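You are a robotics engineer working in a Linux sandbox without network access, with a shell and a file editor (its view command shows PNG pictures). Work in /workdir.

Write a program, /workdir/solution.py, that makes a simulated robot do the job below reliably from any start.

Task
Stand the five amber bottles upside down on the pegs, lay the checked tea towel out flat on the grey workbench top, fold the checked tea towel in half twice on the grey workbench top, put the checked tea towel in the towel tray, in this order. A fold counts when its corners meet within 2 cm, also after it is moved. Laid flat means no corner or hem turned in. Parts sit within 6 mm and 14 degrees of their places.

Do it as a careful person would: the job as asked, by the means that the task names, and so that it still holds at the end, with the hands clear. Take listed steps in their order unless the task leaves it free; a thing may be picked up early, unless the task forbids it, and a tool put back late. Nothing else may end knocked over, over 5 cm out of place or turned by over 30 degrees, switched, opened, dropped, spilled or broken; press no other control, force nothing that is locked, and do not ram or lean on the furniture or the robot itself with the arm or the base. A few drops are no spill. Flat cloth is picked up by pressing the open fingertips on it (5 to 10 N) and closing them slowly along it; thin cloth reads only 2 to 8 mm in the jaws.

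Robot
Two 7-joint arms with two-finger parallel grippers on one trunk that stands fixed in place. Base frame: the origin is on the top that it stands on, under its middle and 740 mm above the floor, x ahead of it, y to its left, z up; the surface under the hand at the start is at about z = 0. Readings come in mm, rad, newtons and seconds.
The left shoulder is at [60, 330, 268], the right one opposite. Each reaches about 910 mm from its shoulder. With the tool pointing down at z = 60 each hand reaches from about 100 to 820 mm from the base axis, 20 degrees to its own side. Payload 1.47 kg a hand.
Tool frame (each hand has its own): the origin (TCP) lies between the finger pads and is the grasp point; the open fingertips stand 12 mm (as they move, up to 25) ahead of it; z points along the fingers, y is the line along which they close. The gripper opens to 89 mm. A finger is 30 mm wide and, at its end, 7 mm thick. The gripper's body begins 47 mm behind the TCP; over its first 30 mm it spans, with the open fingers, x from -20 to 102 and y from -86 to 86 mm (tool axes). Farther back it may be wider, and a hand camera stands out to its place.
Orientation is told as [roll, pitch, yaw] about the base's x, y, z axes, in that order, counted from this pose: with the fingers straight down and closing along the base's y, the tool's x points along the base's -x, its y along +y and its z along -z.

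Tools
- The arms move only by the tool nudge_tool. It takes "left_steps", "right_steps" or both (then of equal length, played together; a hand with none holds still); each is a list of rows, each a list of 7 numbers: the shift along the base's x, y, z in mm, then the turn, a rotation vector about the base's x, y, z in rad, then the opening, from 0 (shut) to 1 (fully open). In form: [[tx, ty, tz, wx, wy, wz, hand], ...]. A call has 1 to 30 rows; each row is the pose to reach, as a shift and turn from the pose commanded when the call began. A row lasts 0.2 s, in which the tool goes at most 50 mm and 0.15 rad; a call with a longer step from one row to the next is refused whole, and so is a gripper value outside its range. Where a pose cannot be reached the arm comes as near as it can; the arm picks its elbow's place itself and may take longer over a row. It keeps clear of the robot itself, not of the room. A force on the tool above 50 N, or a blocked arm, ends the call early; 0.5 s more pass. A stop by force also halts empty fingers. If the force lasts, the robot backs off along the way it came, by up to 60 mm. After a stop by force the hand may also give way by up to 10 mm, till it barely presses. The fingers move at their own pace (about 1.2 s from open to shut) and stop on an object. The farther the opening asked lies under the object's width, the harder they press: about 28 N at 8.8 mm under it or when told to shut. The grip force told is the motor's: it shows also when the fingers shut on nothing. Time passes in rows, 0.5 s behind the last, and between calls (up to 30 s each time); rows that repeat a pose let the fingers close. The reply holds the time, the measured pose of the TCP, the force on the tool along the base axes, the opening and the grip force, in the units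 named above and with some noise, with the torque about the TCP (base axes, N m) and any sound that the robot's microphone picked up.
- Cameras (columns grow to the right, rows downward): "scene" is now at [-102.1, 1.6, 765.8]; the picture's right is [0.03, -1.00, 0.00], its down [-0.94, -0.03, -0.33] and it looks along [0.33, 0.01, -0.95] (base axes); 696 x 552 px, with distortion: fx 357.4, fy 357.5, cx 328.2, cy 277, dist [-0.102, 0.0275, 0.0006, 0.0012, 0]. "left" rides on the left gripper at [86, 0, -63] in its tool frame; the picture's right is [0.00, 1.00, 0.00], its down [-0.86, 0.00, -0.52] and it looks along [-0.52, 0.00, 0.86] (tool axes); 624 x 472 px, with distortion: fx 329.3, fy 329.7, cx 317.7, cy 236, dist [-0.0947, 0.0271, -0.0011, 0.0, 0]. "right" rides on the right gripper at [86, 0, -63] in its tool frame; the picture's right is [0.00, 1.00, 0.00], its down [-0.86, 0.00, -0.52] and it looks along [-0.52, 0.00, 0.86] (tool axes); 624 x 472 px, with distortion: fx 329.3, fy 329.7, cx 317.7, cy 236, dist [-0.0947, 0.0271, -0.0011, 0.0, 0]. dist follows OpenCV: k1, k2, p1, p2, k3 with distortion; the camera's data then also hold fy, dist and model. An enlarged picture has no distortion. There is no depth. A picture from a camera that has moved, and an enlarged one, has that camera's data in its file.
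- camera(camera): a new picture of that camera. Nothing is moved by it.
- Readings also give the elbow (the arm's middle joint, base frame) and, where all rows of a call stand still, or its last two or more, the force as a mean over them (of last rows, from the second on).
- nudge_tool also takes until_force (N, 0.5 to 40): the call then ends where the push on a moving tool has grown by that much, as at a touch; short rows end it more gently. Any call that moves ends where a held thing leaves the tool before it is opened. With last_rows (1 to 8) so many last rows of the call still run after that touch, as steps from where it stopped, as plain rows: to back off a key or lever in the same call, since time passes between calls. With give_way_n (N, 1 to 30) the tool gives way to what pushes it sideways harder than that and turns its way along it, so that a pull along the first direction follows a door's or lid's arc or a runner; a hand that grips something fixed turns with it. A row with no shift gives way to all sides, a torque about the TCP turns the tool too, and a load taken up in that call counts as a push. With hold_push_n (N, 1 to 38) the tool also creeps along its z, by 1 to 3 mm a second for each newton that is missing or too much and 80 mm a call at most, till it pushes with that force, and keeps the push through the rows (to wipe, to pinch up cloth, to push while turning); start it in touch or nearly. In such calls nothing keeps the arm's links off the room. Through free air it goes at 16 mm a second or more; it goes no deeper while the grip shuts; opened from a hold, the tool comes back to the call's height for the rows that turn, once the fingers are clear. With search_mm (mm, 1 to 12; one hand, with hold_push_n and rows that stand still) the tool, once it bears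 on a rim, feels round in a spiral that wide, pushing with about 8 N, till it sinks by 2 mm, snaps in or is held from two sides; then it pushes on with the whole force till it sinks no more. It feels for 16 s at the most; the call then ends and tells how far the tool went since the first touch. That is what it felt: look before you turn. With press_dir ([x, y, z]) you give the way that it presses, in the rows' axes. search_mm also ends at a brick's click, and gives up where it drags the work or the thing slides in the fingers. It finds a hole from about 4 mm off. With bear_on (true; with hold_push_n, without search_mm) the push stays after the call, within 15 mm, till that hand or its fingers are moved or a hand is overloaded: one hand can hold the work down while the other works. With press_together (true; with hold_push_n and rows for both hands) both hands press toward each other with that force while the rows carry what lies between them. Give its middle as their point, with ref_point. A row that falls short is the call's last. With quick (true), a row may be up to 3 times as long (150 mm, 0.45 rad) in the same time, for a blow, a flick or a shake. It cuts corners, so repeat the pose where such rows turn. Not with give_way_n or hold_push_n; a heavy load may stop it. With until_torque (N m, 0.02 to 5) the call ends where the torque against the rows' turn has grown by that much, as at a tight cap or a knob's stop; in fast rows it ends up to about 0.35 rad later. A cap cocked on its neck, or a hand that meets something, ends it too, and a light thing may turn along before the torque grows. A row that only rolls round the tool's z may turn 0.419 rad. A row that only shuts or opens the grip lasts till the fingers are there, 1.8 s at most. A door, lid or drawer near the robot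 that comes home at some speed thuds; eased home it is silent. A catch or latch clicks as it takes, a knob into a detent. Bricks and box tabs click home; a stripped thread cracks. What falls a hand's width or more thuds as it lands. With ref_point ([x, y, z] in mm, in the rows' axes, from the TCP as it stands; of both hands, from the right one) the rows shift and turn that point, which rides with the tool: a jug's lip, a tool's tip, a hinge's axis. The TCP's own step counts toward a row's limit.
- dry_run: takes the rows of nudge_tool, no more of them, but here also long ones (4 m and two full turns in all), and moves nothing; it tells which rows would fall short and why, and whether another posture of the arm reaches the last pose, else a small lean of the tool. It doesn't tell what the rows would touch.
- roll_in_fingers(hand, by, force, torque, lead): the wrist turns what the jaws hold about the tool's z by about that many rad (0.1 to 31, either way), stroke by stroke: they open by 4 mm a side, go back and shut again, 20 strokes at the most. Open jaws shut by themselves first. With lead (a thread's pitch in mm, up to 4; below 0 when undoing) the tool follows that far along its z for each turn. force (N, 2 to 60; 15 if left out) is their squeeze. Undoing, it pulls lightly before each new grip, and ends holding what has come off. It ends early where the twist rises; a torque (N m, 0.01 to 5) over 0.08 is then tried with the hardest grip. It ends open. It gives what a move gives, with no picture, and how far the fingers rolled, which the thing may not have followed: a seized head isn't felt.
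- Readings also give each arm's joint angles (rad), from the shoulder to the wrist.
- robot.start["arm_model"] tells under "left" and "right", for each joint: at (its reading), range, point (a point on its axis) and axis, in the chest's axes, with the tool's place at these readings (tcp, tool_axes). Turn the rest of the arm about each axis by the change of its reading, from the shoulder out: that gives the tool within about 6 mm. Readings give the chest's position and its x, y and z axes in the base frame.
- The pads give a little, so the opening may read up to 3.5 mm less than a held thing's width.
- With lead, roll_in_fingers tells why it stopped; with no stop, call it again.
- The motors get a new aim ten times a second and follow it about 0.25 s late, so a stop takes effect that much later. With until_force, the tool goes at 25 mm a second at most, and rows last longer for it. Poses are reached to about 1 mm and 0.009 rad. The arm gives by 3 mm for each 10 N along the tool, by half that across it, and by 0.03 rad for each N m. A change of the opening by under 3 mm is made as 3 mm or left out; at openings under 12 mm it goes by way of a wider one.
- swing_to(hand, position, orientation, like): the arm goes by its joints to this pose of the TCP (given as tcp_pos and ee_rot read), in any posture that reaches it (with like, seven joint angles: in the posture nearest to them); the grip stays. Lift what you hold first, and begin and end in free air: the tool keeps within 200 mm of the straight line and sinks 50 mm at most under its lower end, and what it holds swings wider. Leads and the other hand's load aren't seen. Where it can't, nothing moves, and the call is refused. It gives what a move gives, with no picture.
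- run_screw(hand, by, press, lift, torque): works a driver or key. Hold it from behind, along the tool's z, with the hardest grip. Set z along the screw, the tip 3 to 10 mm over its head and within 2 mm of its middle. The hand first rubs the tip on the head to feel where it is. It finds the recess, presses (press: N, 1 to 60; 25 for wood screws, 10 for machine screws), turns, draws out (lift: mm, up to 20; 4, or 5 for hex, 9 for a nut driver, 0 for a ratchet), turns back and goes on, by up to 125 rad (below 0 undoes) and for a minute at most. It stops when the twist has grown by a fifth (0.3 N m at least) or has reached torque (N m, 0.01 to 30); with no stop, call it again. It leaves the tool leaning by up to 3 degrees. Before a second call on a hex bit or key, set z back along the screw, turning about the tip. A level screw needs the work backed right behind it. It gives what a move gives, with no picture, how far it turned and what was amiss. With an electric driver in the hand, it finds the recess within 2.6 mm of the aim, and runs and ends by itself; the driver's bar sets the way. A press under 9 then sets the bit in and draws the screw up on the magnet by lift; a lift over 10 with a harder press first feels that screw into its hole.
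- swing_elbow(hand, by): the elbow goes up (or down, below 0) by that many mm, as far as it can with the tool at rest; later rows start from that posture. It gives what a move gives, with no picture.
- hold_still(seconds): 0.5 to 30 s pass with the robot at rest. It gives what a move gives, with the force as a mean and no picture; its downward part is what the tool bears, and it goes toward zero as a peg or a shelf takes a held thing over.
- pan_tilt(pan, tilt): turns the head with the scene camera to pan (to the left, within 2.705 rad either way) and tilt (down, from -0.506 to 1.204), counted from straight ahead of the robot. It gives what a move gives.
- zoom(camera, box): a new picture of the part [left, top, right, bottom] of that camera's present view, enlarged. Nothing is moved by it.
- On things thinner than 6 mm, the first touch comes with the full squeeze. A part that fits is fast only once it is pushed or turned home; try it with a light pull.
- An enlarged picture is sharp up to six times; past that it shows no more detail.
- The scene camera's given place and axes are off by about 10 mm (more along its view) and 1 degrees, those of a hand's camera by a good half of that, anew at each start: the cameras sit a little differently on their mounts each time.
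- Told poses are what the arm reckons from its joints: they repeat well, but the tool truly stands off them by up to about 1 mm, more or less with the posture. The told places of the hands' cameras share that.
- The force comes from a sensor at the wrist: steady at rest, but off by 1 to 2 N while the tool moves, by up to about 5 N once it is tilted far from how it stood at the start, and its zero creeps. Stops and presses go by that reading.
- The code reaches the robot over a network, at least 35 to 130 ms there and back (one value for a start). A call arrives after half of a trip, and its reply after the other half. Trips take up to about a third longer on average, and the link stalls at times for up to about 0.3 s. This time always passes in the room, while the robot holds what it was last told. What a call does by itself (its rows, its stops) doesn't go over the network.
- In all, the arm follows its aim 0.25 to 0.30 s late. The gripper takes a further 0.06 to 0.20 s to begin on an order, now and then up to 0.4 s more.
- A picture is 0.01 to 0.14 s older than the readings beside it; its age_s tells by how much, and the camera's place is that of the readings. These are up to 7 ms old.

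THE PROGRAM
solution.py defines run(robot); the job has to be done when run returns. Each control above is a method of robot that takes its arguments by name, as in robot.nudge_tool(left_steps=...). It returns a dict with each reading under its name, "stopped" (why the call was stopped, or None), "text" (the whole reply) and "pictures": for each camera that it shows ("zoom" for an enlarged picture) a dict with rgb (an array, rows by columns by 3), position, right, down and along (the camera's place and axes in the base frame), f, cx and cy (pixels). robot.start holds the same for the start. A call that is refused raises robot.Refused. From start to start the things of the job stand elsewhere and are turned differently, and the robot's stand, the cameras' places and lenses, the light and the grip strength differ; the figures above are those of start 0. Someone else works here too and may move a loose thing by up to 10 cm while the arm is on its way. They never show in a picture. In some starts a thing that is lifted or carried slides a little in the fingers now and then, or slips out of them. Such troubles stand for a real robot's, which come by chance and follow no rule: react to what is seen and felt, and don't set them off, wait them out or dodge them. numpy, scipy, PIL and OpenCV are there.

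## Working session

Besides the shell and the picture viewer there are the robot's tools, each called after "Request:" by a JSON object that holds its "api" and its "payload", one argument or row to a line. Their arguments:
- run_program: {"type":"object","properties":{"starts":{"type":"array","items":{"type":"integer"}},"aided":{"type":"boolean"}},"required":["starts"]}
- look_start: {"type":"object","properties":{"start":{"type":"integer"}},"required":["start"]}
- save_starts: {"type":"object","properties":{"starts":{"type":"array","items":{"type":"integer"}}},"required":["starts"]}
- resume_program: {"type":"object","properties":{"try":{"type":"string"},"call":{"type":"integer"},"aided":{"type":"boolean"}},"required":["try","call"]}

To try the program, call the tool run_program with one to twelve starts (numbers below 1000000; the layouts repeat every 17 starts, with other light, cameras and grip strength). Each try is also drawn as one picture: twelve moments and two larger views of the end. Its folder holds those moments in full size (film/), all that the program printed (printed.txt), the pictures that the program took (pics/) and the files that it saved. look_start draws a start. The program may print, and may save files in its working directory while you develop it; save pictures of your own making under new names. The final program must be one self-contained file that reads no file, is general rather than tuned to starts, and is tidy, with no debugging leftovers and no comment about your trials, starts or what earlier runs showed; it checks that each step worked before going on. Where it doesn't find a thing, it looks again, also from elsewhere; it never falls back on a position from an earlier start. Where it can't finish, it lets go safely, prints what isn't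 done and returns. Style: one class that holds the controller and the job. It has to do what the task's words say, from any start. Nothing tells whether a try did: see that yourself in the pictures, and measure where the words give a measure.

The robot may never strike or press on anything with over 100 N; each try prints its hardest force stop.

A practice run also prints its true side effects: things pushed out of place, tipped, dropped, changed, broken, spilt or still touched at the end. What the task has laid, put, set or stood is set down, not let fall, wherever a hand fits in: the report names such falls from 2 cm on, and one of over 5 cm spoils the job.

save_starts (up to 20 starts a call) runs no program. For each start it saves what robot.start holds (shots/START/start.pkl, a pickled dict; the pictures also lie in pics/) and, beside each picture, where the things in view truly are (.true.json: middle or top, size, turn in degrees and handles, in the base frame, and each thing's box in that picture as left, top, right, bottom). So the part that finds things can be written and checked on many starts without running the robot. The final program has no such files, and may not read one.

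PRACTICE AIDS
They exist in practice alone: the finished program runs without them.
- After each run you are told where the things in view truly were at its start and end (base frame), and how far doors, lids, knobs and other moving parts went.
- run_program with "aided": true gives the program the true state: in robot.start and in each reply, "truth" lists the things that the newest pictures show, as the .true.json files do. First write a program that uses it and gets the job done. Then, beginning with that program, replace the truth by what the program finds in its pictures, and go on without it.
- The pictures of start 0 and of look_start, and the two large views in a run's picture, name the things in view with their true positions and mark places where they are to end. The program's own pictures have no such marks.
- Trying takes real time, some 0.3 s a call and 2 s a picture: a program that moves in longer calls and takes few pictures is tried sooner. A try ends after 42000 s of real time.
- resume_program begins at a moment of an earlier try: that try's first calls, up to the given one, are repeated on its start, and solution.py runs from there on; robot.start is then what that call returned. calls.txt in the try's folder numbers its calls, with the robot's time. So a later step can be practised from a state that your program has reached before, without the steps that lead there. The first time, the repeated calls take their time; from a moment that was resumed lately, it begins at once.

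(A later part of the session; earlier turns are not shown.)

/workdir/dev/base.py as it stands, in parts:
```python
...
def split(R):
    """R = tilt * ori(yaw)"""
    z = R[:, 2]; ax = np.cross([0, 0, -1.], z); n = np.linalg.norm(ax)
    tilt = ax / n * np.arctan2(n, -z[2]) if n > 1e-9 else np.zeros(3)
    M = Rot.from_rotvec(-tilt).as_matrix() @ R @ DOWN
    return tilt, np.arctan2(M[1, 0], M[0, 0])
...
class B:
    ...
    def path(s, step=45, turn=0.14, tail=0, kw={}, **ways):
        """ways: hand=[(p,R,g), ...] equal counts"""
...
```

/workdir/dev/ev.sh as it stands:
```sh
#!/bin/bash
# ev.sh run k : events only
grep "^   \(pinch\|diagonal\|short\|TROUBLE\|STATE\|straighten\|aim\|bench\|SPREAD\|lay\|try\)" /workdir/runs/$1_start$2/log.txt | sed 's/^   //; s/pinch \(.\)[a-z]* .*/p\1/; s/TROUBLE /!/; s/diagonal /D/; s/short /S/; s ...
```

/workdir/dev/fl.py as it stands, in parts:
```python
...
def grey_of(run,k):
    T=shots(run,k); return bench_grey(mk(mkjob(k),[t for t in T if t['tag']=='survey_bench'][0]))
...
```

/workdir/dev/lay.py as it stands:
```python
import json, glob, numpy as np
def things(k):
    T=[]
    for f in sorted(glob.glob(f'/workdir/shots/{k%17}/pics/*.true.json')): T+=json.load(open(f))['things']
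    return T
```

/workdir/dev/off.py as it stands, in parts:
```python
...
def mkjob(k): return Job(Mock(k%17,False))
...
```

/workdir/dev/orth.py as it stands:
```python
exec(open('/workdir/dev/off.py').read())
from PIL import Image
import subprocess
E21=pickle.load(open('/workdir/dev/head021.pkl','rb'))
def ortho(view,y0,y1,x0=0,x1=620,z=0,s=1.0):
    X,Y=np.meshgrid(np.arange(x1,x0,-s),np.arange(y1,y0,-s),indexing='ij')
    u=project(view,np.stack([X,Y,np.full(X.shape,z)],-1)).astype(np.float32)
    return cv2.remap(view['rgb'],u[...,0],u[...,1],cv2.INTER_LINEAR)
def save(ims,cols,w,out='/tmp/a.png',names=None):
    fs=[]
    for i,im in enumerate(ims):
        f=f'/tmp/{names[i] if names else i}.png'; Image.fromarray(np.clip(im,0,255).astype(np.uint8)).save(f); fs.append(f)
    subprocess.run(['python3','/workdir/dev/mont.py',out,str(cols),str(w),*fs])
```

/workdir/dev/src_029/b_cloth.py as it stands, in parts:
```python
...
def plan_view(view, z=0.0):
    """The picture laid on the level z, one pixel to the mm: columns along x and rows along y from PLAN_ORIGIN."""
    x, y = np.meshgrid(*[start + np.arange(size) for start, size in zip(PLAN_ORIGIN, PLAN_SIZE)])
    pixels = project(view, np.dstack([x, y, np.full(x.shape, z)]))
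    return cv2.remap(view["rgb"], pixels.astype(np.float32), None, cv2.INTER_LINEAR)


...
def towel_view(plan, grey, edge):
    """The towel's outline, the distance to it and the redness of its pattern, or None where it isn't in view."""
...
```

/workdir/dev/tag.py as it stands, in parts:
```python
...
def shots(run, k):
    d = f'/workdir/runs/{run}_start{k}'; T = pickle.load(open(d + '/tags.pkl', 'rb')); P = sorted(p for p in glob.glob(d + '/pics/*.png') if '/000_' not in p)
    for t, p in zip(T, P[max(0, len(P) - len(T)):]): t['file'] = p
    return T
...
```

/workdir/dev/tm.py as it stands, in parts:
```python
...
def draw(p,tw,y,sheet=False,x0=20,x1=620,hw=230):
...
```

```bash
cd /workdir && for k in 51 52 53 54 57 59 61 62 63 64 66; do echo -n "$k: "; dev/ev.sh 029 $k 60; done; grep -n "TROUBLE" runs/029_start55/log.txt; awk '/TROUBLE/{print NR}' runs/029_start55/log.txt | head -1 | xargs -I{} sh -c 'sed -n "$(({}-22)),{}p" runs/029_start55/log.txt' | cut -c1-330
```

```text
51: bench 536.6 -144.0 38 pr pl D438 lay [(2.3, 'right', 176)] pl pr D455 lay [] pl D386 lay [] pr D390 lay [] pl D450 lay [(2.8, 'right', 162)] pl D347 pr D393 lay [] pl D381 lay [] !the corners of a Sside were not caught =0 pr pl !a pose was out of reach =0 pr pl D439 lay [] pr D425 lay [] pl D424 
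52: bench 533.6 -218.46 -36 pr pl D398 lay [] pr D382 lay [(1.3, 'right', 201)] pl pr D472 lay [] pl D406 lay [(1.6, 'left', 186)] pr pl D457 lay [(2.4, 'right', 195)] pl pr D407 lay [] pl D376 lay [] pr D422 lay [] !the corners of a Sside were not caught =0 pr pl D401 lay [(2.1, 'right', 185)] pl pr D469 lay [(2.1, 'left', 170)] pr pl D496 lay [(1.2, 'left', 231)] 
53: bench 533.6 -90.44 100 pr pl D422 lay [] pr D481 lay [(1.5, 'right', 192)] pl pr D519 lay [(0.4, 'right', 261)] pl S225 =1 =1 =1 =1 =2 aim [260.0, 263.12] [21.38, 9.03] 0 =3 !stopped in row 3 (right hand): the held thing left the tool =4 aim [335.0, 329.0] [15.83, 13.83] 13 =5 =6 
54: bench 535.6 -115.0 67 pr pl D352 pr D390 lay [(0.3, 'left', 281), (1.5, 'left', 211), (2.3, 'right',  pr S296 =0 pr pl D447 lay [(2.4, 'left', 160)] pr D454 lay [(2.4, 'right', 181)] pl pr D493 lay [] pl D498 lay [(2.5, 'left', 239)] pr pr S231 =1 =2 aim [263.4, 255.97] [16.1, 21.22] -5 =3 =4 aim [336.0, 332.03] [14.56, 15.65] 7 =5 =6 
57: bench 536.6 -70.19 111 pr pl D418 lay [] pr D472 lay [(0.5, 'right', 241)] pl S248 =0 pr pl D459 lay [(1.7, 'left', 215), (0.1, 'right', 238)] pl S229 =1 =2 aim [253.96, 256.0] [16.65, 18.59] -0 =3 =4 aim [339.0, 331.0] [17.07, 13.09] 11 =5 =0 pl !no trailing corner was caught =0 pr !no trailing corner was caught =0 pr !no trailing corner was caught 
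59: bench 530.6 -240.0 -58 pr pl D402 lay [(0.3, 'left', 229)] pr S252 =0 pr pl D487 lay [] pr D468 lay [] pl D457 lay [(0.3, 'left', 246)] pr S257 =1 =2 aim [253.81, 250.71] [14.23, 15.74] 3 =3 =4 aim [334.02, 334.19] [13.86, 14.76] -4 =5 =6 
61: bench 536.6 -121.0 61 pr pl D440 lay [] pr D495 lay [(2.0, 'left', 184), (1.8, 'right', 190)] pl pr D429 lay [(0.5, 'right', 303)] pl D450 lay [(1.8, 'left', 205), (1.2, 'right', 296)] pl D461 lay [] pr D436 lay [(1.2, 'left', 213)] pr S176 pl D466 lay [] pr D471 lay [] !the corners of a Sside were not caught =0 pr pl D395 lay [] pr D445 lay [(2.2, 'right', 190)] pl pr D502 lay [(2.2, 'right', 232)] 
62: bench 537.6 -202.0 -20 pr pl D388 lay [(1.5, 'left', 195)] pr pl D448 lay [(2.3, 'right', 180)] pl pr D470 lay [(2.2, 'left', 220), (0.6, 'right', 246)] pl S256 =1 =2 aim [257.0, 255.0] [13.45, 11.08] 5 =3 =4 aim [336.91, 333.0] [11.12, 14.41] 3 =5 !the towel slipped out =0 pr pl pl !a pose was out of reach =0 pr pl !no trailing corner was caught =0 pr pl pl pl !a pose was out of reach 
63: bench 537.6 -120.0 62 pr pl D462 lay [(0.5, 'left', 243)] pr S255 =1 =2 aim [262.0, 260.95] [15.27, 16.64] -0 =3 =4 aim [338.0, 334.0] [14.98, 13.95] 5 =5 =6 
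64: bench 532.6 -105.52 76 pr pl D418 lay [] pr D491 lay [(0.3, 'right', 248)] pl S252 =1 =2 aim [252.0, 250.0] [14.84, 16.65] 4 =3 =4 aim [332.13, 324.97] [15.29, 13.81] 13 =5 =0 pl pr D398 lay [(1.2, 'right', 240)] pl S262 =1 =2 aim [261.23, 261.0] [14.39, 13.55] -0 =3 =4 aim [337.71, 324.99] [15.39, 14.79] 13 =5 =6 
66: bench 536.6 -41.57 111 pr pl D453 lay [(1.5, 'left', 196)] pr D488 lay [(2.2, 'left', 198)] pr pr pr pr D504 lay [(1.1, 'left', 207)] pr pl D439 lay [] pr D434 lay [(2.9, 'right', 191)] pl pr D503 lay [] pl D478 lay [] pr D475 lay [] !the corners of a Sside were not caught =0 pr pl D363 pr D412 
418:   TROUBLE a pose was out of reach
556:   TROUBLE a pose was out of reach
#297 push_out swing t=586.1 r6  l[506.3, 301.0, 234.7][0.001, -0.002, 1.573] F[0.1, 0.2, 0.1] w30.0 q[-0.02, -0.08, 0.08, 2.11, 0.0, 1.11, -1.51]
#298 push_out swing t=588.1 r6  r[506.6, -80.1, 235.2][-0.002, 0.0, -1.572] F[0.2, 0.3, 0.5] w30.0 q[0.41, 0.14, 0.1, 1.86, -0.02, 1.15, -1.05]
   push [-0.85, 6.02] 0.0
#299 together nudge t=591.1 r11  l[481.0, 242.2, 32.8][0.0, 0.0, 1.567] F[-0.1, 0.1, 0.2] w16.0 q[0.14, 0.24, 0.06, 2.4, -0.03, 0.51, -1.35] r[481.9, -18.3, 32.7][-0.002, 0.0, -1.572] F[0.2, 0.0, 0.4] w16.0 q[0.58, 0.47, 0.06, 2.02, -0.04, 0.65, -0.9]
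#300 slide nudge t=593.1 r14  l[496.7, 242.0, 27.0][0.0, 0.0, 1.567] F[-1.8, -0.3, 5.2] w16.0 q[0.14, 0.29, 0.06, 2.34, -0.04, 0.52, -1.35] r[490.8, -17.2, 26.7][0.002, 0.002, -1.569] F[-1.5, 0.4, 6.2] w16.0 q[0.57, 0.5, 0.06, 1.99, -0.04, 0.65, -0.92]
#301 together nudge t=594.6 r9  l[496.2, 242.6, 134.7][0.0, 0.0, 1.567] F[0.4, 0.1, -0.7] w16.0 q[0.12, 0.04, 0.08, 2.28, -0.0, 0.82, -1.37] r[490.2, -18.8, 133.7][0.0, 0.0, -1.571] F[0.2, 0.2, 0.3] w16.0 q[0.56, 0.3, 0.08, 1.93, -0.03, 0.9, -0.92]
#302 see_towel zoom t=594.6 r2  
   T [[122, -50, 1], [537, -36, 15], [544, 264, -1], [89, 236, 1]] 0.95 spread 526.0
   push [11.84, 13.37] 0.0
#303 together nudge t=597.2 r8  l[551.0, 240.3, 65.3][0.6, 0.002, 1.571] F[-0.1, 0.0, 0.5] w80.0 q[0.09, 0.79, 0.07, 1.36, 0.04, 1.58, -1.43] r[551.0, -21.4, 66.3][-0.595, 0.0, -1.569] F[0.4, -0.7, 1.4] w80.4 q[0.4, 1.13, 0.13, 0.78, 0.15, 1.77, -1.1]
#304 _peek camer t=597.2 r2  
   P above [[122, -50, 1], [537, -36, 15], [544, 264, -1], [89, 236, 1]] [537, 240, 45] 80.0 [537, -21, 46] 80.4
#305 together nudge t=600.2 r11  l[512.4, 240.5, 41.2][0.599, 0.002, 1.572] F[0.3, 0.1, 0.0] w80.0 q[0.08, 0.7, 0.09, 1.6, 0.04, 1.43, -1.42] r[512.5, -20.9, 40.7][-0.6, 0.0, -1.569] F[0.1, -1.0, 1.2] w80.4 q[0.39, 0.96, 0.14, 1.16, 0.16, 1.56, -1.11]
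#306 together nudge t=602.5 r20  l[551.2, 240.4, 27.9][0.602, -0.005, 1.573] F[-1.0, -0.1, 4.6] w2.8 q[0.09, 0.86, 0.08, 1.37, 0.03, 1.51, -1.42] r[550.6, -21.7, 25.5][-0.6, 0.002, -1.574] F[0.4, -0.8, 1.6] w2.0 q[0.39, 1.18, 0.14, 0.8, 0.14, 1.7, -1.11]
#307 together nudge t=603.7 r13  l[541.7, 240.2, 49.9][0.495, 0.0, 1.566] F[0.0, 0.2, 0.1] w2.0 q[0.08, 0.69, 0.09, 1.58, 0.02, 1.37, -1.42] r[542.1, -21.8, 51.3][-0.503, -0.004, -1.574] F[0.2, -0.8, 0.8] w2.0 q[0.42, 0.95, 0.09, 1.12, 0.15, 1.52, -1.12]
#308 take_hem nudge t=605.1 r17 stopped in row 3 (left hand): the force on the tool changed by as much as was asked; the commanded pose now lies on the row's line, as far along as th l[541.7, 243.1, 49.4][0.497, 0.0, 1.566] F[-0.1, -2.0, 0.4] w2.0 q[0.08, 0.69, 0.08, 1.58, 0.02, 1.37, -1.43] r[542.3, -24.0, 51.5][-0.503, -0.002,
#309 _peek camer t=605.1 r3  
   P gripped [[122, -50, 1], [535, -50, 38], [529, 268, 22], [103, 245, 1]] [530, 243, 27] 2.0 [530, -24, 30] 2.0
#310 together nudge t=610.1 r72  l[578.6, 243.8, 442.0][-0.492, 0.0, 1.569] F[-0.3, -1.1, -0.1] w2.0 q[0.08, -0.19, 0.11, 1.81, -0.08, 1.03, -1.36] r[578.2, -21.4, 442.0][0.497, -0.003, -1.569] F[0.4, 2.3, 0.3] w2.0 q[0.53, 0.14, 0.13, 1.42, -0.34, 1.19, -0.86]
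#311 _peek camer t=610.1 r3  
   P hang [[591, -31, -21], [586, -47, 429], [594, 269, 416], [550, 263, -17]] [590, 244, 420] 2.0 [590, -21, 420] 2.0
#312 together nudge t=616.1 r88  l[111.0, 244.0, 53.1][0.693, -0.003, 1.575] F[0.1, 0.0, -0.2] w2.0 q[0.31, -0.38, 0.14, 3.04, 0.35, 1.15, -1.4] r[116.4, -16.6, 66.9][-0.608, -0.049, -1.578] F[-1.6, 0.9, 42.2] w2.0 q[0.66, 0.06, 0.42, 2.53, 0.6, 0.98, -0.91]
   TROUBLE a pose was out of reach
```

```bash
cd /workdir && cat dev/fl.py | head -30; ls runs/029_start55 runs/029_start55/film; python3 - <<'E'
import sys; sys.path.insert(0,'dev')
from lay import things
for t in things(55): print(t['name'], t.get('centre', t.get('top')), t.get('size'), t.get('yaw'))
E
grep -n "together nudge" runs/029_start57/log.txt | grep "l\[11[0-9]" | cut -c1-330; grep -n "together nudge" runs/029_start53/log.txt | grep "l\[1[01][0-9]" | cut -c1-330;  grep -n "together nudge" runs/029_start55/log.txt | grep "l\[1[01][0-9]" | cut -c1-330
```

```text
"""fl.py run caller nth starts: towel pictures of a caller with outline, corners and truth"""
exec(open('/workdir/dev/tm.py').read().split("if __name__")[0])
import re
def lane(run,k):
    l=[x for x in open(f'/workdir/runs/{run}_start{k}/log.txt') if x.startswith('   bench')][0]; return float(l.split()[1]), float(l.split()[-1])
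def truth(t):
    c=[x for x in t['truth'] if 'checked' in x['name'] and 'own_corners' in x]
    return np.array(c[0]['own_corners']) if c else None
def panel(run,k,t,g,sheet=False,x0=100,x1=620,hw=260):
    j=mkjob(k); e,y=lane(run,k); y=int(y); p=plan_view(mk(j,t)); tw=towel_view(p,g,e); im=draw(p,tw,y,sheet,x0,x1,hw); c=truth(t)
    if c is not None:
        for i,q in enumerate(c): cv2.putText(im,str(i),(int(y+hw-1-q[1])-5,int(x1-1-q[0])+5),0,.7,(255,0,255) if q[2]<30 else (0,255,255),2)
    return im
def grey_of(run,k):
    T=shots(run,k); return bench_grey(mk(mkjob(k),[t for t in T if t['tag']=='survey_bench'][0]))
if __name__=='__main__':
    run=sys.argv[1]; ims=[]; names=[]
    for a in sys.argv[4:]:
        k,ns=a.split(':'); k=int(k); T=shots(run,k); g=grey_of(run,k)
        for n in ns.split(','):
            t=[t for t in T if t['n']==int(n)][0]; sh=sys.argv[3]=='s'; ims.append(panel(run,k,t,g,sh,20 if sh else 100)); names.append(f'{k}#{n}')
    save(ims,int(sys.argv[2]),min(520,1900//int(sys.argv[2])),names=names)
runs/029_start55:
calls.txt
film
film.png
log.txt
pics
printed.txt
solution.py
tags.pkl

runs/029_start55/film:
00_0s.png
01_31s.png
02_81s.png
03_119s.png
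04_187s.png
05_262s.png
06_390s.png
07_542s.png
08_610s.png
09_716s.png
10_848s.png
11_874s.png
draining rack [242.0, -185.0, 52.0] [270.0, 70.0, 85.0] -79.0
amber bottle [372.0, -376.0, 27.0] [36.0, 36.0, 92.0] 81.0
amber bottle [381.0, -322.0, 27.0] [36.0, 36.0, 92.0] 81.0
amber bottle [389.0, -270.0, 27.0] [36.0, 36.0, 92.0] 81.0
amber bottle [398.0, -219.0, 27.0] [36.0, 36.0, 92.0] 81.0
amber bottle [405.0, -171.0, 27.0] [36.0, 36.0, 92.0] 81.0
checked tea towel [261.0, 110.0, 19.0] None None
grey workbench top [123.0, 28.0, 0.0] [1420.0, 810.0] 90.0
towel tray [313.0, 382.0, 4.0] [242.0, 302.0] 101.0
towel tray [313.0, 382.0, 13.0] [250.0, 310.0, 25.0] 101.0
rinsing board [316.0, -260.0, 8.0] [290.0, 254.0, 16.0] 81.0
draining rack [242.0, -185.0, 52.0] [270.0, 70.0, 85.0] -79.0
amber bottle [372.0, -376.0, 27.0] [36.0, 36.0, 92.0] 81.0
amber bottle [381.0, -322.0, 27.0] [36.0, 36.0, 92.0] 81.0
amber bottle [389.0, -270.0, 27.0] [36.0, 36.0, 92.0] 81.0
amber bottle [398.0, -219.0, 27.0] [36.0, 36.0, 92.0] 81.0
amber bottle [405.0, -171.0, 27.0] [36.0, 36.0, 92.0] 81.0
checked tea towel [261.0, 110.0, 19.0] None None
grey workbench top [123.0, 28.0, 0.0] [1420.0, 810.0] 90.0
towel tray [313.0, 382.0, 4.0] [242.0, 302.0] 101.0
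towel tray [313.0, 382.0, 13.0] [250.0, 310.0, 25.0] 101.0
rinsing board [316.0, -260.0, 8.0] [290.0, 254.0, 16.0] 81.0
draining rack [242.0, -185.0, 52.0] [270.0, 70.0, 85.0] -79.0
amber bottle [372.0, -376.0, 27.0] [36.0, 36.0, 92.0] 81.0
amber bottle [381.0, -322.0, 27.0] [36.0, 36.0, 92.0] 81.0
amber bottle [389.0, -270.0, 27.0] [36.0, 36.0, 92.0] 81.0
amber bottle [398.0, -219.0, 27.0] [36.0, 36.0, 92.0] 81.0
amber bottle [405.0, -171.0, 27.0] [36.0, 36.0, 92.0] 81.0
checked tea towel [261.0, 110.0, 19.0] None None
grey workbench top [123.0, 28.0, 0.0] [1420.0, 810.0] 90.0
towel tray [313.0, 382.0, 4.0] [242.0, 302.0] 101.0
towel tray [313.0, 382.0, 13.0] [250.0, 310.0, 25.0] 101.0
rinsing board [316.0, -260.0, 8.0] [290.0, 254.0, 16.0] 81.0
384:#284 together nudge t=547.0 r75  l[111.8, 245.3, 52.5][0.691, 0.003, 1.567] F[0.2, -0.3, -0.5] w2.0 q[0.3, -0.37, 0.14, 3.04, 0.35, 1.15, -1.41] r[111.6, -23.2, 52.6][-0.7, -0.002, -1.569] F[1.1, 0.9, 0.0] w2.0 q[0.64, 0.13, 0.4, 2.54, 0.66, 0.99, -1.04]
361:#269 together nudge t=496.3 r61  l[108.6, 235.6, 53.9][0.698, -0.002, 1.573] F[-0.2, -0.3, 0.4] w1.9 q[0.24, -0.37, 0.27, 3.03, 0.42, 1.17, -1.42] r[108.7, -34.1, 52.9][-0.7, -0.004, -1.567] F[0.3, 0.4, 0.3] w10.6 q[0.53, 0.11, 0.5, 2.58, 0.66, 0.98, -1.05]
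394:#292 together nudge t=540.6 r63  l[108.8, 235.4, 53.5][0.698, 0.0, 1.578] F[-0.2, -1.0, 0.2] w1.9 q[0.33, -0.36, 0.16, 3.03, 0.39, 1.15, -1.39] r[108.4, -34.0, 53.0][-0.698, 0.002, -1.572] F[0.6, 0.8, -0.2] w1.9 q[0.64, 0.1, 0.39, 2.58, 0.68, 0.99, -1.06]
433:#319 together nudge t=589.5 r61  l[109.0, 236.5, 53.3][0.7, 0.005, 1.571] F[-0.4, -0.9, 0.2] w1.9 q[0.33, -0.36, 0.16, 3.03, 0.38, 1.15, -1.4] r[108.3, -33.5, 52.9][-0.703, -0.002, -1.567] F[0.8, 1.1, -0.1] w10.6 q[0.63, 0.1, 0.4, 2.58, 0.67, 0.99, -1.06]
466:#342 together nudge t=633.8 r65  l[108.5, 234.6, 53.0][0.693, 0.006, 1.572] F[-0.3, -0.6, 0.8] w1.9 q[0.34, -0.37, 0.16, 3.04, 0.39, 1.15, -1.39] r[107.9, -33.1, 53.3][-0.7, -0.002, -1.567] F[0.5, 0.9, -0.2] w1.9 q[0.64, 0.1, 0.4, 2.58, 0.67, 0.99, -1.06]
417:#312 together nudge t=616.1 r88  l[111.0, 244.0, 53.1][0.693, -0.003, 1.575] F[0.1, 0.0, -0.2] w2.0 q[0.31, -0.38, 0.14, 3.04, 0.35, 1.15, -1.4] r[116.4, -16.6, 66.9][-0.608, -0.049, -1.578] F[-1.6, 0.9, 42.2] w2.0 q[0.66, 0.06, 0.42, 2.53, 0.6, 0.98, -0.91]
555:#414 together nudge t=866.8 r63  l[111.6, 245.5, 53.0][0.696, 0.002, 1.569] F[0.0, 0.2, -0.3] w2.0 q[0.31, -0.37, 0.13, 3.04, 0.34, 1.15, -1.4] r[116.1, -18.6, 66.9][-0.611, -0.044, -1.574] F[-2.4, -1.0, 42.6] w2.0 q[0.63, 0.06, 0.45, 2.54, 0.6, 0.98, -0.92]
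```

```bash
cd /workdir && cat runs/029_start55/printed.txt | head; python3 - <<'E'
from PIL import Image
im=[Image.open(f'/workdir/runs/029_start55/film/{n}') for n in ('08_610s.png','11_874s.png')]
print(im[0].size)
w,h=im[0].size
o=Image.new('RGB',(2*w,h)); o.paste(im[0],(0,0)); o.paste(im[1],(w,0)); o.save('/tmp/a.png')
E
```

```text
trying again, as a pose was out of reach
trying again, as a pose was out of reach
^^^^^^^^^^^^^^^^
  File "solution.py", line 563, in rows
    stopped = self.call("nudge_tool", **steps, **(options or {}))["stopped"]
              ~~~~~~~~~^^^^^^^^^^^^^^^^^^^^^^^^^^^^^^^^^^^^^^^^^^
  File "solution.py", line 1759, in _dev_call
    if t - BEGAN > 60 * MINUTES: raise TimeoutError('dev limit')
                                 ^^^^^^^^^^^^^^^^^^^^^^^^^^^^^^^
TimeoutError: dev limit
(640, 400)
```

View /tmp/a.png

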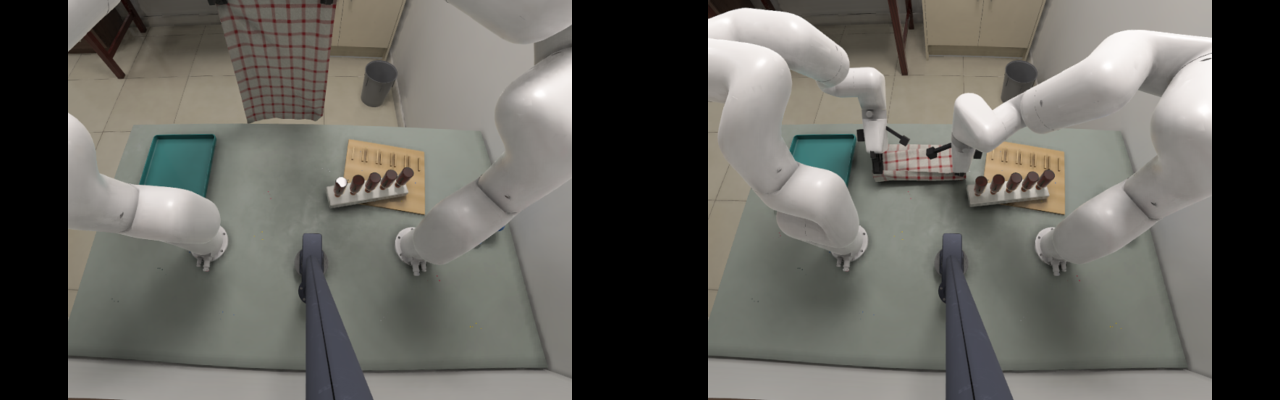

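```bash
cd /workdir && n=$(grep -n "STATE 5" runs/029_start57/log.txt | head -1 | cut -d: -f1); sed -n "$((n-2)),$((n+75))p" runs/029_start57/log.txt | sed 's/ q\[[^]]*\]//g' | grep -v "swing\|ascend" | cut -c1-230
```

```text
   T [[341, 237, 3], [341, 239, 1], [346, 241, 6], [332, 233, 4]] 0.26 spread 16.2
   state 5 [[330, 13], [492, 3], [501, 235], [336, 244]] [162.0, 231.9, 165.7, 231.1] [0.7, 3.4, -0.5, 8.5]
   STATE 5
#351 find_tray zoom t=662.6 r2  
   tray [312.22, 466.16, 0.21]
#353 move_tray nudge t=666.9 r4  l[465.1, 466.2, 62.6][-0.001, -0.005, 1.568] F[-0.2, -0.4, -0.7] w31.6
#354 move_tray nudge t=668.8 r5  l[465.3, 467.1, 36.4][0.0, -0.005, 1.576] F[-0.1, -0.3, -0.7] w31.6
#355 move_tray nudge t=670.2 r5  l[465.2, 467.2, 36.4][-0.002, 0.005, 1.576] F[-0.3, -0.1, -0.7] w4.1
#356 move_tray nudge t=674.5 r20  l[464.8, 384.0, 36.2][0.0, -0.005, 1.571] F[-0.6, -0.2, 0.3] w4.1
#357 move_tray nudge t=675.7 r4  l[464.8, 384.1, 36.1][0.0, -0.005, 1.573] F[-0.3, -0.3, -0.8] w26.0
#360 find_tray zoom t=678.8 r2  
   tray [312.08, 384.04, -0.07]
#361 see_towel zoom t=678.8 r4  
   T [[341, 237, 3], [341, 239, 1], [346, 241, 6], [332, 233, 4]] 0.26 spread 16.2
   push [-37.6, -43.6] 0.0
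#364 together nudge t=689.1 r13  l[444.6, 201.4, 34.8][-0.002, -0.148, -1.566] F[-0.4, -0.3, -0.6] w16.0 r[437.3, 26.1, 35.9][0.0, 0.381, -1.567] F[0.0, 0.4, 0.1] w15.6
#365 slide nudge t=692.4 r38  l[502.3, 201.1, 30.8][0.0, -0.148, -1.566] F[-1.6, -0.2, 4.1] w16.0 r[500.5, 27.3, 31.5][0.001, 0.382, -1.566] F[-1.8, 0.8, 5.2] w15.6
#366 together nudge t=693.9 r11  l[501.5, 201.9, 138.7][0.0, -0.148, -1.566] F[0.0, -0.2, -0.6] w16.0 r[501.0, 25.7, 139.4][0.006, 0.377, -1.567] F[0.0, 0.3, 0.2] w15.6
#367 see_towel zoom t=693.9 r2  
   T [[396, 235, 3], [395, 237, 1], [402, 240, 6], [387, 230, 5]] 0.26 spread 18.1
   push [20.4, 19.98] 0.0
#368 together nudge t=696.5 r8  l[552.0, 202.4, 67.0][-0.601, -0.127, -1.485] F[-0.2, -0.2, -0.5] w80.8 r[553.6, 33.0, 68.7][-0.639, 0.314, -1.794] F[0.7, 1.6, 0.0] w79.6
#369 _peek camer t=696.5 r2  
   P above [[396, 235, 3], [395, 237, 1], [402, 240, 6], [387, 230, 5]] [538, 199, 47] 80.8 [540, 42, 50] 79.6
#370 together nudge t=699.5 r19  l[514.1, 202.9, 42.4][-0.607, -0.12, -1.485] F[0.0, -0.2, -0.8] w80.8 r[514.7, 32.4, 44.7][-0.636, 0.307, -1.793] F[0.5, 1.4, -0.1] w79.6
#371 together nudge t=701.8 r36  l[551.9, 204.6, 27.4][-0.611, -0.126, -1.485] F[-0.3, -0.5, 0.6] w4.8 r[552.4, 29.3, 28.8][-0.632, 0.313, -1.792] F[0.3, 1.7, 0.1] w11.6
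#372 together nudge t=702.9 r22  l[542.4, 204.5, 53.4][-0.506, -0.134, -1.498] F[-0.3, -0.1, -1.0] w3.6 r[544.1, 30.0, 54.8][-0.536, 0.331, -1.763] F[0.1, 1.1, -0.7] w11.6
#373 take_hem nudge t=704.2 r23 stopped in row 3 (right hand): the force on the tool changed by as much as was asked; the commanded pose now lies on the row's line, as far along as t l[543.0, 206.7, 53.6][-0.506, -0.134, -1.498] F
#374 _peek camer t=704.2 r3  
   P gripped [[402, 233, 3], [401, 235, 1], [419, 241, 6], [395, 230, 5]] [531, 203, 32] 3.6 [533, 37, 35] 11.6
#375 together nudge t=707.5 r60  l[469.1, 205.8, 211.4][-0.199, -0.143, -1.539] F[0.1, -0.2, -0.9] w3.6 r[470.6, 28.3, 212.7][-0.211, 0.373, -1.653] F[0.3, 1.0, -0.1] w11.2
#376 together nudge t=711.2 r49  l[233.2, 465.0, 206.4][-0.634, -0.127, -1.485] F[-0.1, -0.6, -0.8] w3.6 r[220.6, 287.7, 213.6][-0.166, 0.369, -1.629] F[0.1, 1.1, -0.3] w11.2
#377 _peek camer t=711.2 r3  
   P hang3 [[214, 494, 47], [216, 491, 40], [196, 502, 74], [196, 490, 44]] [219, 461, 186] 3.6 [217, 297, 191] 11.2
#378 together nudge t=716.6 r83  l[427.6, 466.1, 48.2][-0.304, -0.138, -1.527] F[-0.2, -1.2, -0.6] w3.6 r[423.8, 287.6, 50.2][-0.156, 0.379, -1.625] F[0.1, 1.7, 0.1] w11.2
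#379 _peek camer t=716.6 r3  
   P down [[287, 495, 7], [290, 492, 5], [308, 502, 9], [283, 492, 9]] [420, 462, 25] 3.6 [420, 297, 27] 11.2
#380 drop_hem nudge t=719.1 r30  l[440.7, 472.5, 91.5][-0.304, -0.138, -1.527] F[-0.2, 0.0, -0.8] w21.6 r[430.0, 270.6, 92.3][-0.157, 0.381, -1.627] F[0.3, 0.9, -0.1] w21.9
#382 stow nudge t=723.7 r6  l[419.8, 563.0, 249.2][0.005, 0.003, -1.572] F[-0.1, -0.2, -0.9] w21.6 r[430.0, 164.1, 250.4][0.004, 0.002, -1.571] F[0.1, 0.2, -0.3] w22.4
#385 find_tray zoom t=728.8 r2  
   tray [312.67, 384.01, -0.05]
#386 see_towel zoom t=728.8 r3  
   T [[287, 495, 7], [290, 492, 5], [308, 502, 9], [283, 492, 9]] 0.26 spread 26.9
   state 6 [[-15, 270], [444, 271], [455, 498], [267, 505]] [458.9, 227.3, 187.7, 367.1] [200.0, -1.0, -1.4, 0.4]
   STATE 0
#387 find_tray zoom t=728.8 r2  
   tray [312.44, 384.16, 0.19]
#389 move_tray nudge t=733.8 r5  l[465.3, 384.3, 61.8][0.002, -0.001, 1.571] F[-0.1, -0.3, -0.6] w31.6
#390 move_tray nudge t=735.5 r11  l[465.9, 384.8, 36.7][0.0, -0.002, 1.581] F[-0.2, -0.1, -0.6] w31.6
#391 move_tray nudge t=737.2 r15  l[465.9, 384.9, 36.6][0.0, -0.002, 1.58] F[-0.4, 0.3, -0.7] w4.1
#392 move_tray nudge t=741.3 r62  l[465.1, 466.9, 36.5][0.0, 0.002, 1.572] F[-0.3, -1.6, 2.2] w4.1
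#393 move_tray nudge t=742.6 r10  l[465.1, 467.0, 35.3][0.0, 0.002, 1.572] F[-0.2, -0.2, -0.8] w26.0
#396 find_tray zoom t=746.0 r2  
   tray [312.74, 466.01, 0.26]
#397 see_towel zoom t=746.0 r4  
   T [[287, 578, 7], [290, 575, 5], [308, 584, 9], [283, 574, 9]] 0.27 spread 26.9
#398 see_towel zoom t=746.0 r3  
   T [[287, 578, 7], [290, 575, 5], [308, 584, 9], [283, 574, 9]] 0.27 spread 26.9
#399 see_towel zoom t=746.0 r2  
   T [[287, 578, 7], [290, 575, 5], [308, 584, 9], [283, 574, 9]] 0.27 spread 26.9
#400 see_towel zoom t=746.0 r2  
   T [[287, 578, 7], [290, 575, 5], [308, 584, 9], [283, 574, 9]] 0.27 spread 26.9
#401 see_towel zoom t=746.0 r3  
   T [[287, 578, 7], [290, 575, 5], [308, 584, 9], [283, 574, 9]] 0.27 spread 26.9
#402 see_towel zoom t=746.0 r3  
   T [[287, 578, 7], [290, 575, 5], [308, 584, 9], [283, 574, 9]] 0.27 spread 26.9
   pinch left [320.2, 381.66] 1.8 70
```

```bash
cd /workdir && cat dev/tm.py | head -40; python3 - <<'E'
exec(open('/workdir/dev/fl.py').read().split("if __name__=='__main__'")[0])
import cv2
ims=[]
for k,n in ((57,386),(53,None),(54,None),(64,None)):
    T=shots('029',k); g=grey_of('029',k)
    t=[t for t in T if t['tag']=='see_towel' and (n is None or t['n']==n)][-1]
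    j=mkjob(k); p=plan_view(mk(j,t),7.0); tw=towel_view(p,g,535)
    y=int(tw['outline'][:,1].mean())
    ims.append(draw(p,tw,y,True,100,560,200))
save(ims,4,470,names=['57','53','54','64'])
E
```

```text
"""tm.py run tags starts : towel outlines, corners"""
exec(open('/workdir/dev/orth.py').read())
def bench_grey(view):
    p=plan_view(view); return usual_grey(p[300:1100,280:500])
def crop(im,y0,y1,x0=20,x1=620): return np.ascontiguousarray(im[y0+600:y1+600,x0:x1].transpose(1,0,2)[::-1,::-1])
def draw(p,tw,y,sheet=False,x0=20,x1=620,hw=230):
    im=crop(p,y-hw,y+hw,x0,x1); px=lambda q:(int(round(y+hw-1-q[1])),int(round(x1-1-q[0])))
    if tw is None: return im
    for q in tw['outline']: cv2.circle(im,px(q),0,(0,255,0))
    if sheet:
        for q in fit_sheet(tw)[0]: cv2.circle(im,px(q),3,(0,0,255))
    else:
        for d,t,a in outline_corners(tw):
            if d<4: cv2.line(im,px(t),px(t+25*toward(a)),(0,0,255),2); cv2.putText(im,'%.1f'%d,px(t-14*toward(a)),0,.6,(255,255,0),2)
    return im
if __name__=='__main__':
    run,tags=sys.argv[1:3]; ims=[]; names=[]
    for k in map(int,sys.argv[3:]):
        j=mkjob(k); T=shots(run,k); v=mk(j,[t for t in T if t['tag'] in('scene','bench')][0]); g=bench_grey(v); e=bench_edge(plan_view(v),g)
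        for tag in tags.split(','):
            for t in [t for t in T if t['tag']==tag][-1:]:
                p=plan_view(mk(j,t)); tw=towel_view(p,g,e); y=YC[k%17]
                ims.append(draw(p,tw,y,tag in('rough','flat','fold1','fold2','lower'),*((120,560) if tag in('heap','tip','laid') else (20,620)))); names.append(f'{k}{tag}')
    save(ims,min(6,len(ims)),330 if len(ims)>4 else 460,names=names)
```

View /tmp/a.png

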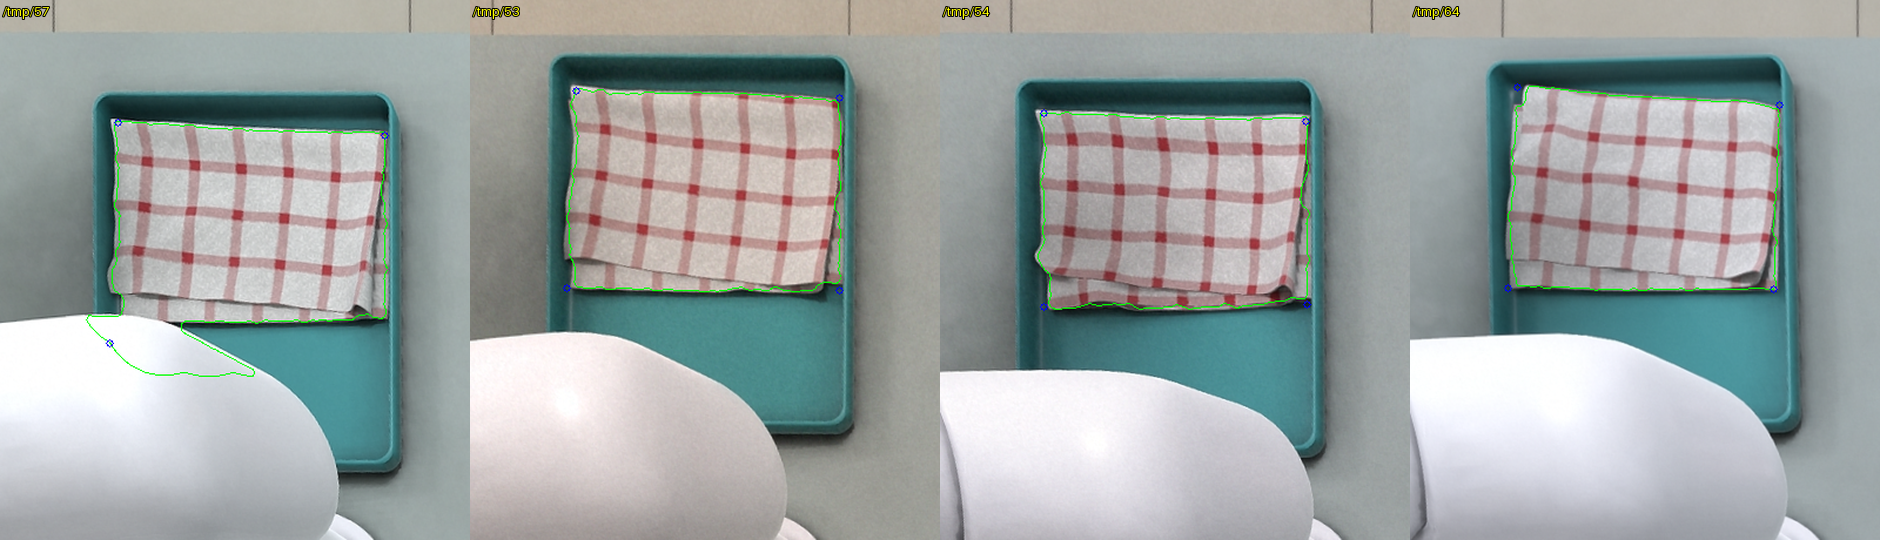

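```bash
cd /workdir && for k in 51 62; do for n in $(grep -n "TROUBLE a pose" runs/029_start$k/log.txt | cut -d: -f1 | head -2); do echo "== $k"; sed -n "$((n-7)),$((n+4))p" runs/029_start$k/log.txt | sed 's/the commanded pose.*far along as[^[]* \([lr]\[\)/\1/' | cut -c1-260; done; done
```

```text
== 51
   T [[571, -101, 244], [380, -80, 1], [468, 0, 1], [545, -96, 292]] 0.2 spread 334.9
   pinch left [408.02, -82.55] 1.46 54
#341 pinch nudge t=674.0 r58  l[408.2, -81.4, 44.7][0.002, -0.002, 1.461] F[0.0, 0.2, -0.1] w54.2 q[0.53, 0.52, 0.36, 1.95, -0.26, 0.73, -0.63]
#342 pinch nudge t=675.4 r19  l[408.2, -82.8, 26.8][0.002, -0.002, 1.461] F[-0.7, 0.2, -0.5] w54.2 q[0.55, 0.56, 0.34, 1.94, -0.28, 0.69, -0.62]
#343 pinch nudge t=679.7 r69  l[410.0, -83.8, 25.8][-0.003, 0.002, 1.459] F[0.5, -0.1, 7.2] w2.8 q[0.55, 0.56, 0.34, 1.94, -0.29, 0.68, -0.62]
#344 pinch_corner nudge t=680.9 r24  l[407.9, -82.0, 70.5][0.0, -0.002, 1.459] F[-0.3, 0.0, -0.6] w2.8 q[0.52, 0.46, 0.38, 1.94, -0.24, 0.78, -0.65]
   too close
   TROUBLE a pose was out of reach
   too close
#345 put_down nudge t=684.2 r54 stopped in row 14 (left hand): the force on the tool passed its limit at 121 N (the readings are from after the stop); the commanded pose is now the m l[258.4, 51.8, 26.1][0.0, -0.002, 1.457] F[-0.9, 0.8, 4.8] w2.8 q[0.43, 0.04,
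#346 let_go nudge t=686.9 r23  l[258.3, 52.3, 100.9][-0.003, 0.0, 1.457] F[-0.5, -0.1, 0.0] w49.9 q[0.47, -0.24, 0.5, 2.67, 0.18, 0.68, -0.87] r[424.2, 23.4, 308.9][0.0, 0.0, -0.894] F[-0.4, -0.3, -0.4] w49.9 q[0.76, 0.1, 0.01, 1.69, 0.0, 1.35, -1.48]
#347 park swing t=689.2 r6  r[470.5, -250.8, 319.9][-0.004, 0.0, -1.939] F[-0.4, 0.1, -0.1] w49.9 q[0.19, -0.21, -0.0, 2.0, 0.0, 1.35, -1.01]
== 62
#405 let_go nudge t=737.7 r53  l[362.7, -305.6, 101.6][-0.003, 0.0, 1.96] F[0.6, 0.5, -0.8] w60.1 q[0.97, 1.05, 0.36, 0.84, -0.33, 1.3, 0.06]
   too close
#406 park swing t=740.9 r46  l[470.4, 269.8, 320.4][0.002, 0.0, 1.937] F[0.5, 0.3, -1.0] w60.1 q[0.13, -0.22, 0.01, 2.0, 0.0, 1.36, -1.06]
#407 see_towel zoom t=740.9 r2  
   T [[587, -173, 213], [590, -144, 221], [572, -179, 215], [594, -185, 217]] 0.1 spread 41.4
   pinch left [340.64, -349.38] 1.99 70
#408 pinch nudge t=746.4 r73  l[340.8, -347.5, 59.1][-0.005, 0.047, 1.99] F[0.6, 0.4, -1.1] w69.8 q[1.09, 1.27, 0.32, 0.55, -0.32, 1.3, 0.11]
   TROUBLE a pose was out of reach
#409 let_go nudge t=749.2 r36  l[339.2, -347.0, 93.5][-0.005, 0.047, 1.99] F[0.4, 0.6, -1.0] w49.9 q[1.14, 1.25, 0.16, 0.48, -0.16, 1.37, 0.07]
   too close
#410 park swing t=752.4 r45  l[470.1, 270.2, 320.1][-0.006, 0.004, 1.941] F[0.6, 0.4, -1.0] w49.9 q[0.17, -0.22, -0.02, 2.01, -0.0, 1.35, -1.05]
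#411 put_down nudge t=756.0 r54  r[300.1, -20.0, 70.2][0.005, 0.002, -0.901] F[0.5, -0.3, 0.5] w5.5 q[0.67, 0.03, 0.24, 2.53, -0.01, 0.58, -1.32]
== 62
#471 let_go nudge t=892.6 r46  l[373.5, -301.4, 103.3][0.005, 0.005, 1.983] F[0.7, 0.3, -0.6] w60.1 q[0.97, 1.04, 0.32, 0.83, -0.28, 1.29, 0.05]
   too close
#472 park swing t=895.4 r41  l[469.9, 270.2, 319.9][0.003, 0.005, 1.944] F[0.6, 0.1, -1.0] w60.1 q[0.14, -0.22, -0.0, 2.01, 0.0, 1.35, -1.06]
#473 see_towel zoom t=895.4 r2  
   T [[584, -176, 285], [577, -125, 277], [573, -162, 260], [593, -191, 259]] 0.11 spread 70.3
   pinch left [341.44, -349.15] 1.98 70
#474 pinch nudge t=900.4 r74  l[341.7, -348.8, 61.2][0.002, 0.047, 1.981] F[1.0, 0.2, -0.7] w69.8 q[1.11, 1.32, 0.3, 0.45, -0.3, 1.34, 0.08]
   TROUBLE a pose was out of reach
#475 let_go nudge t=902.3 r29  l[340.7, -347.6, 87.6][0.002, 0.049, 1.981] F[0.8, 0.3, -0.8] w49.9 q[1.14, 1.34, 0.26, 0.33, -0.26, 1.43, 0.06]
   too close
Traceback (most recent call last):
  File "solution.py", line 1710, in handle_towel
```

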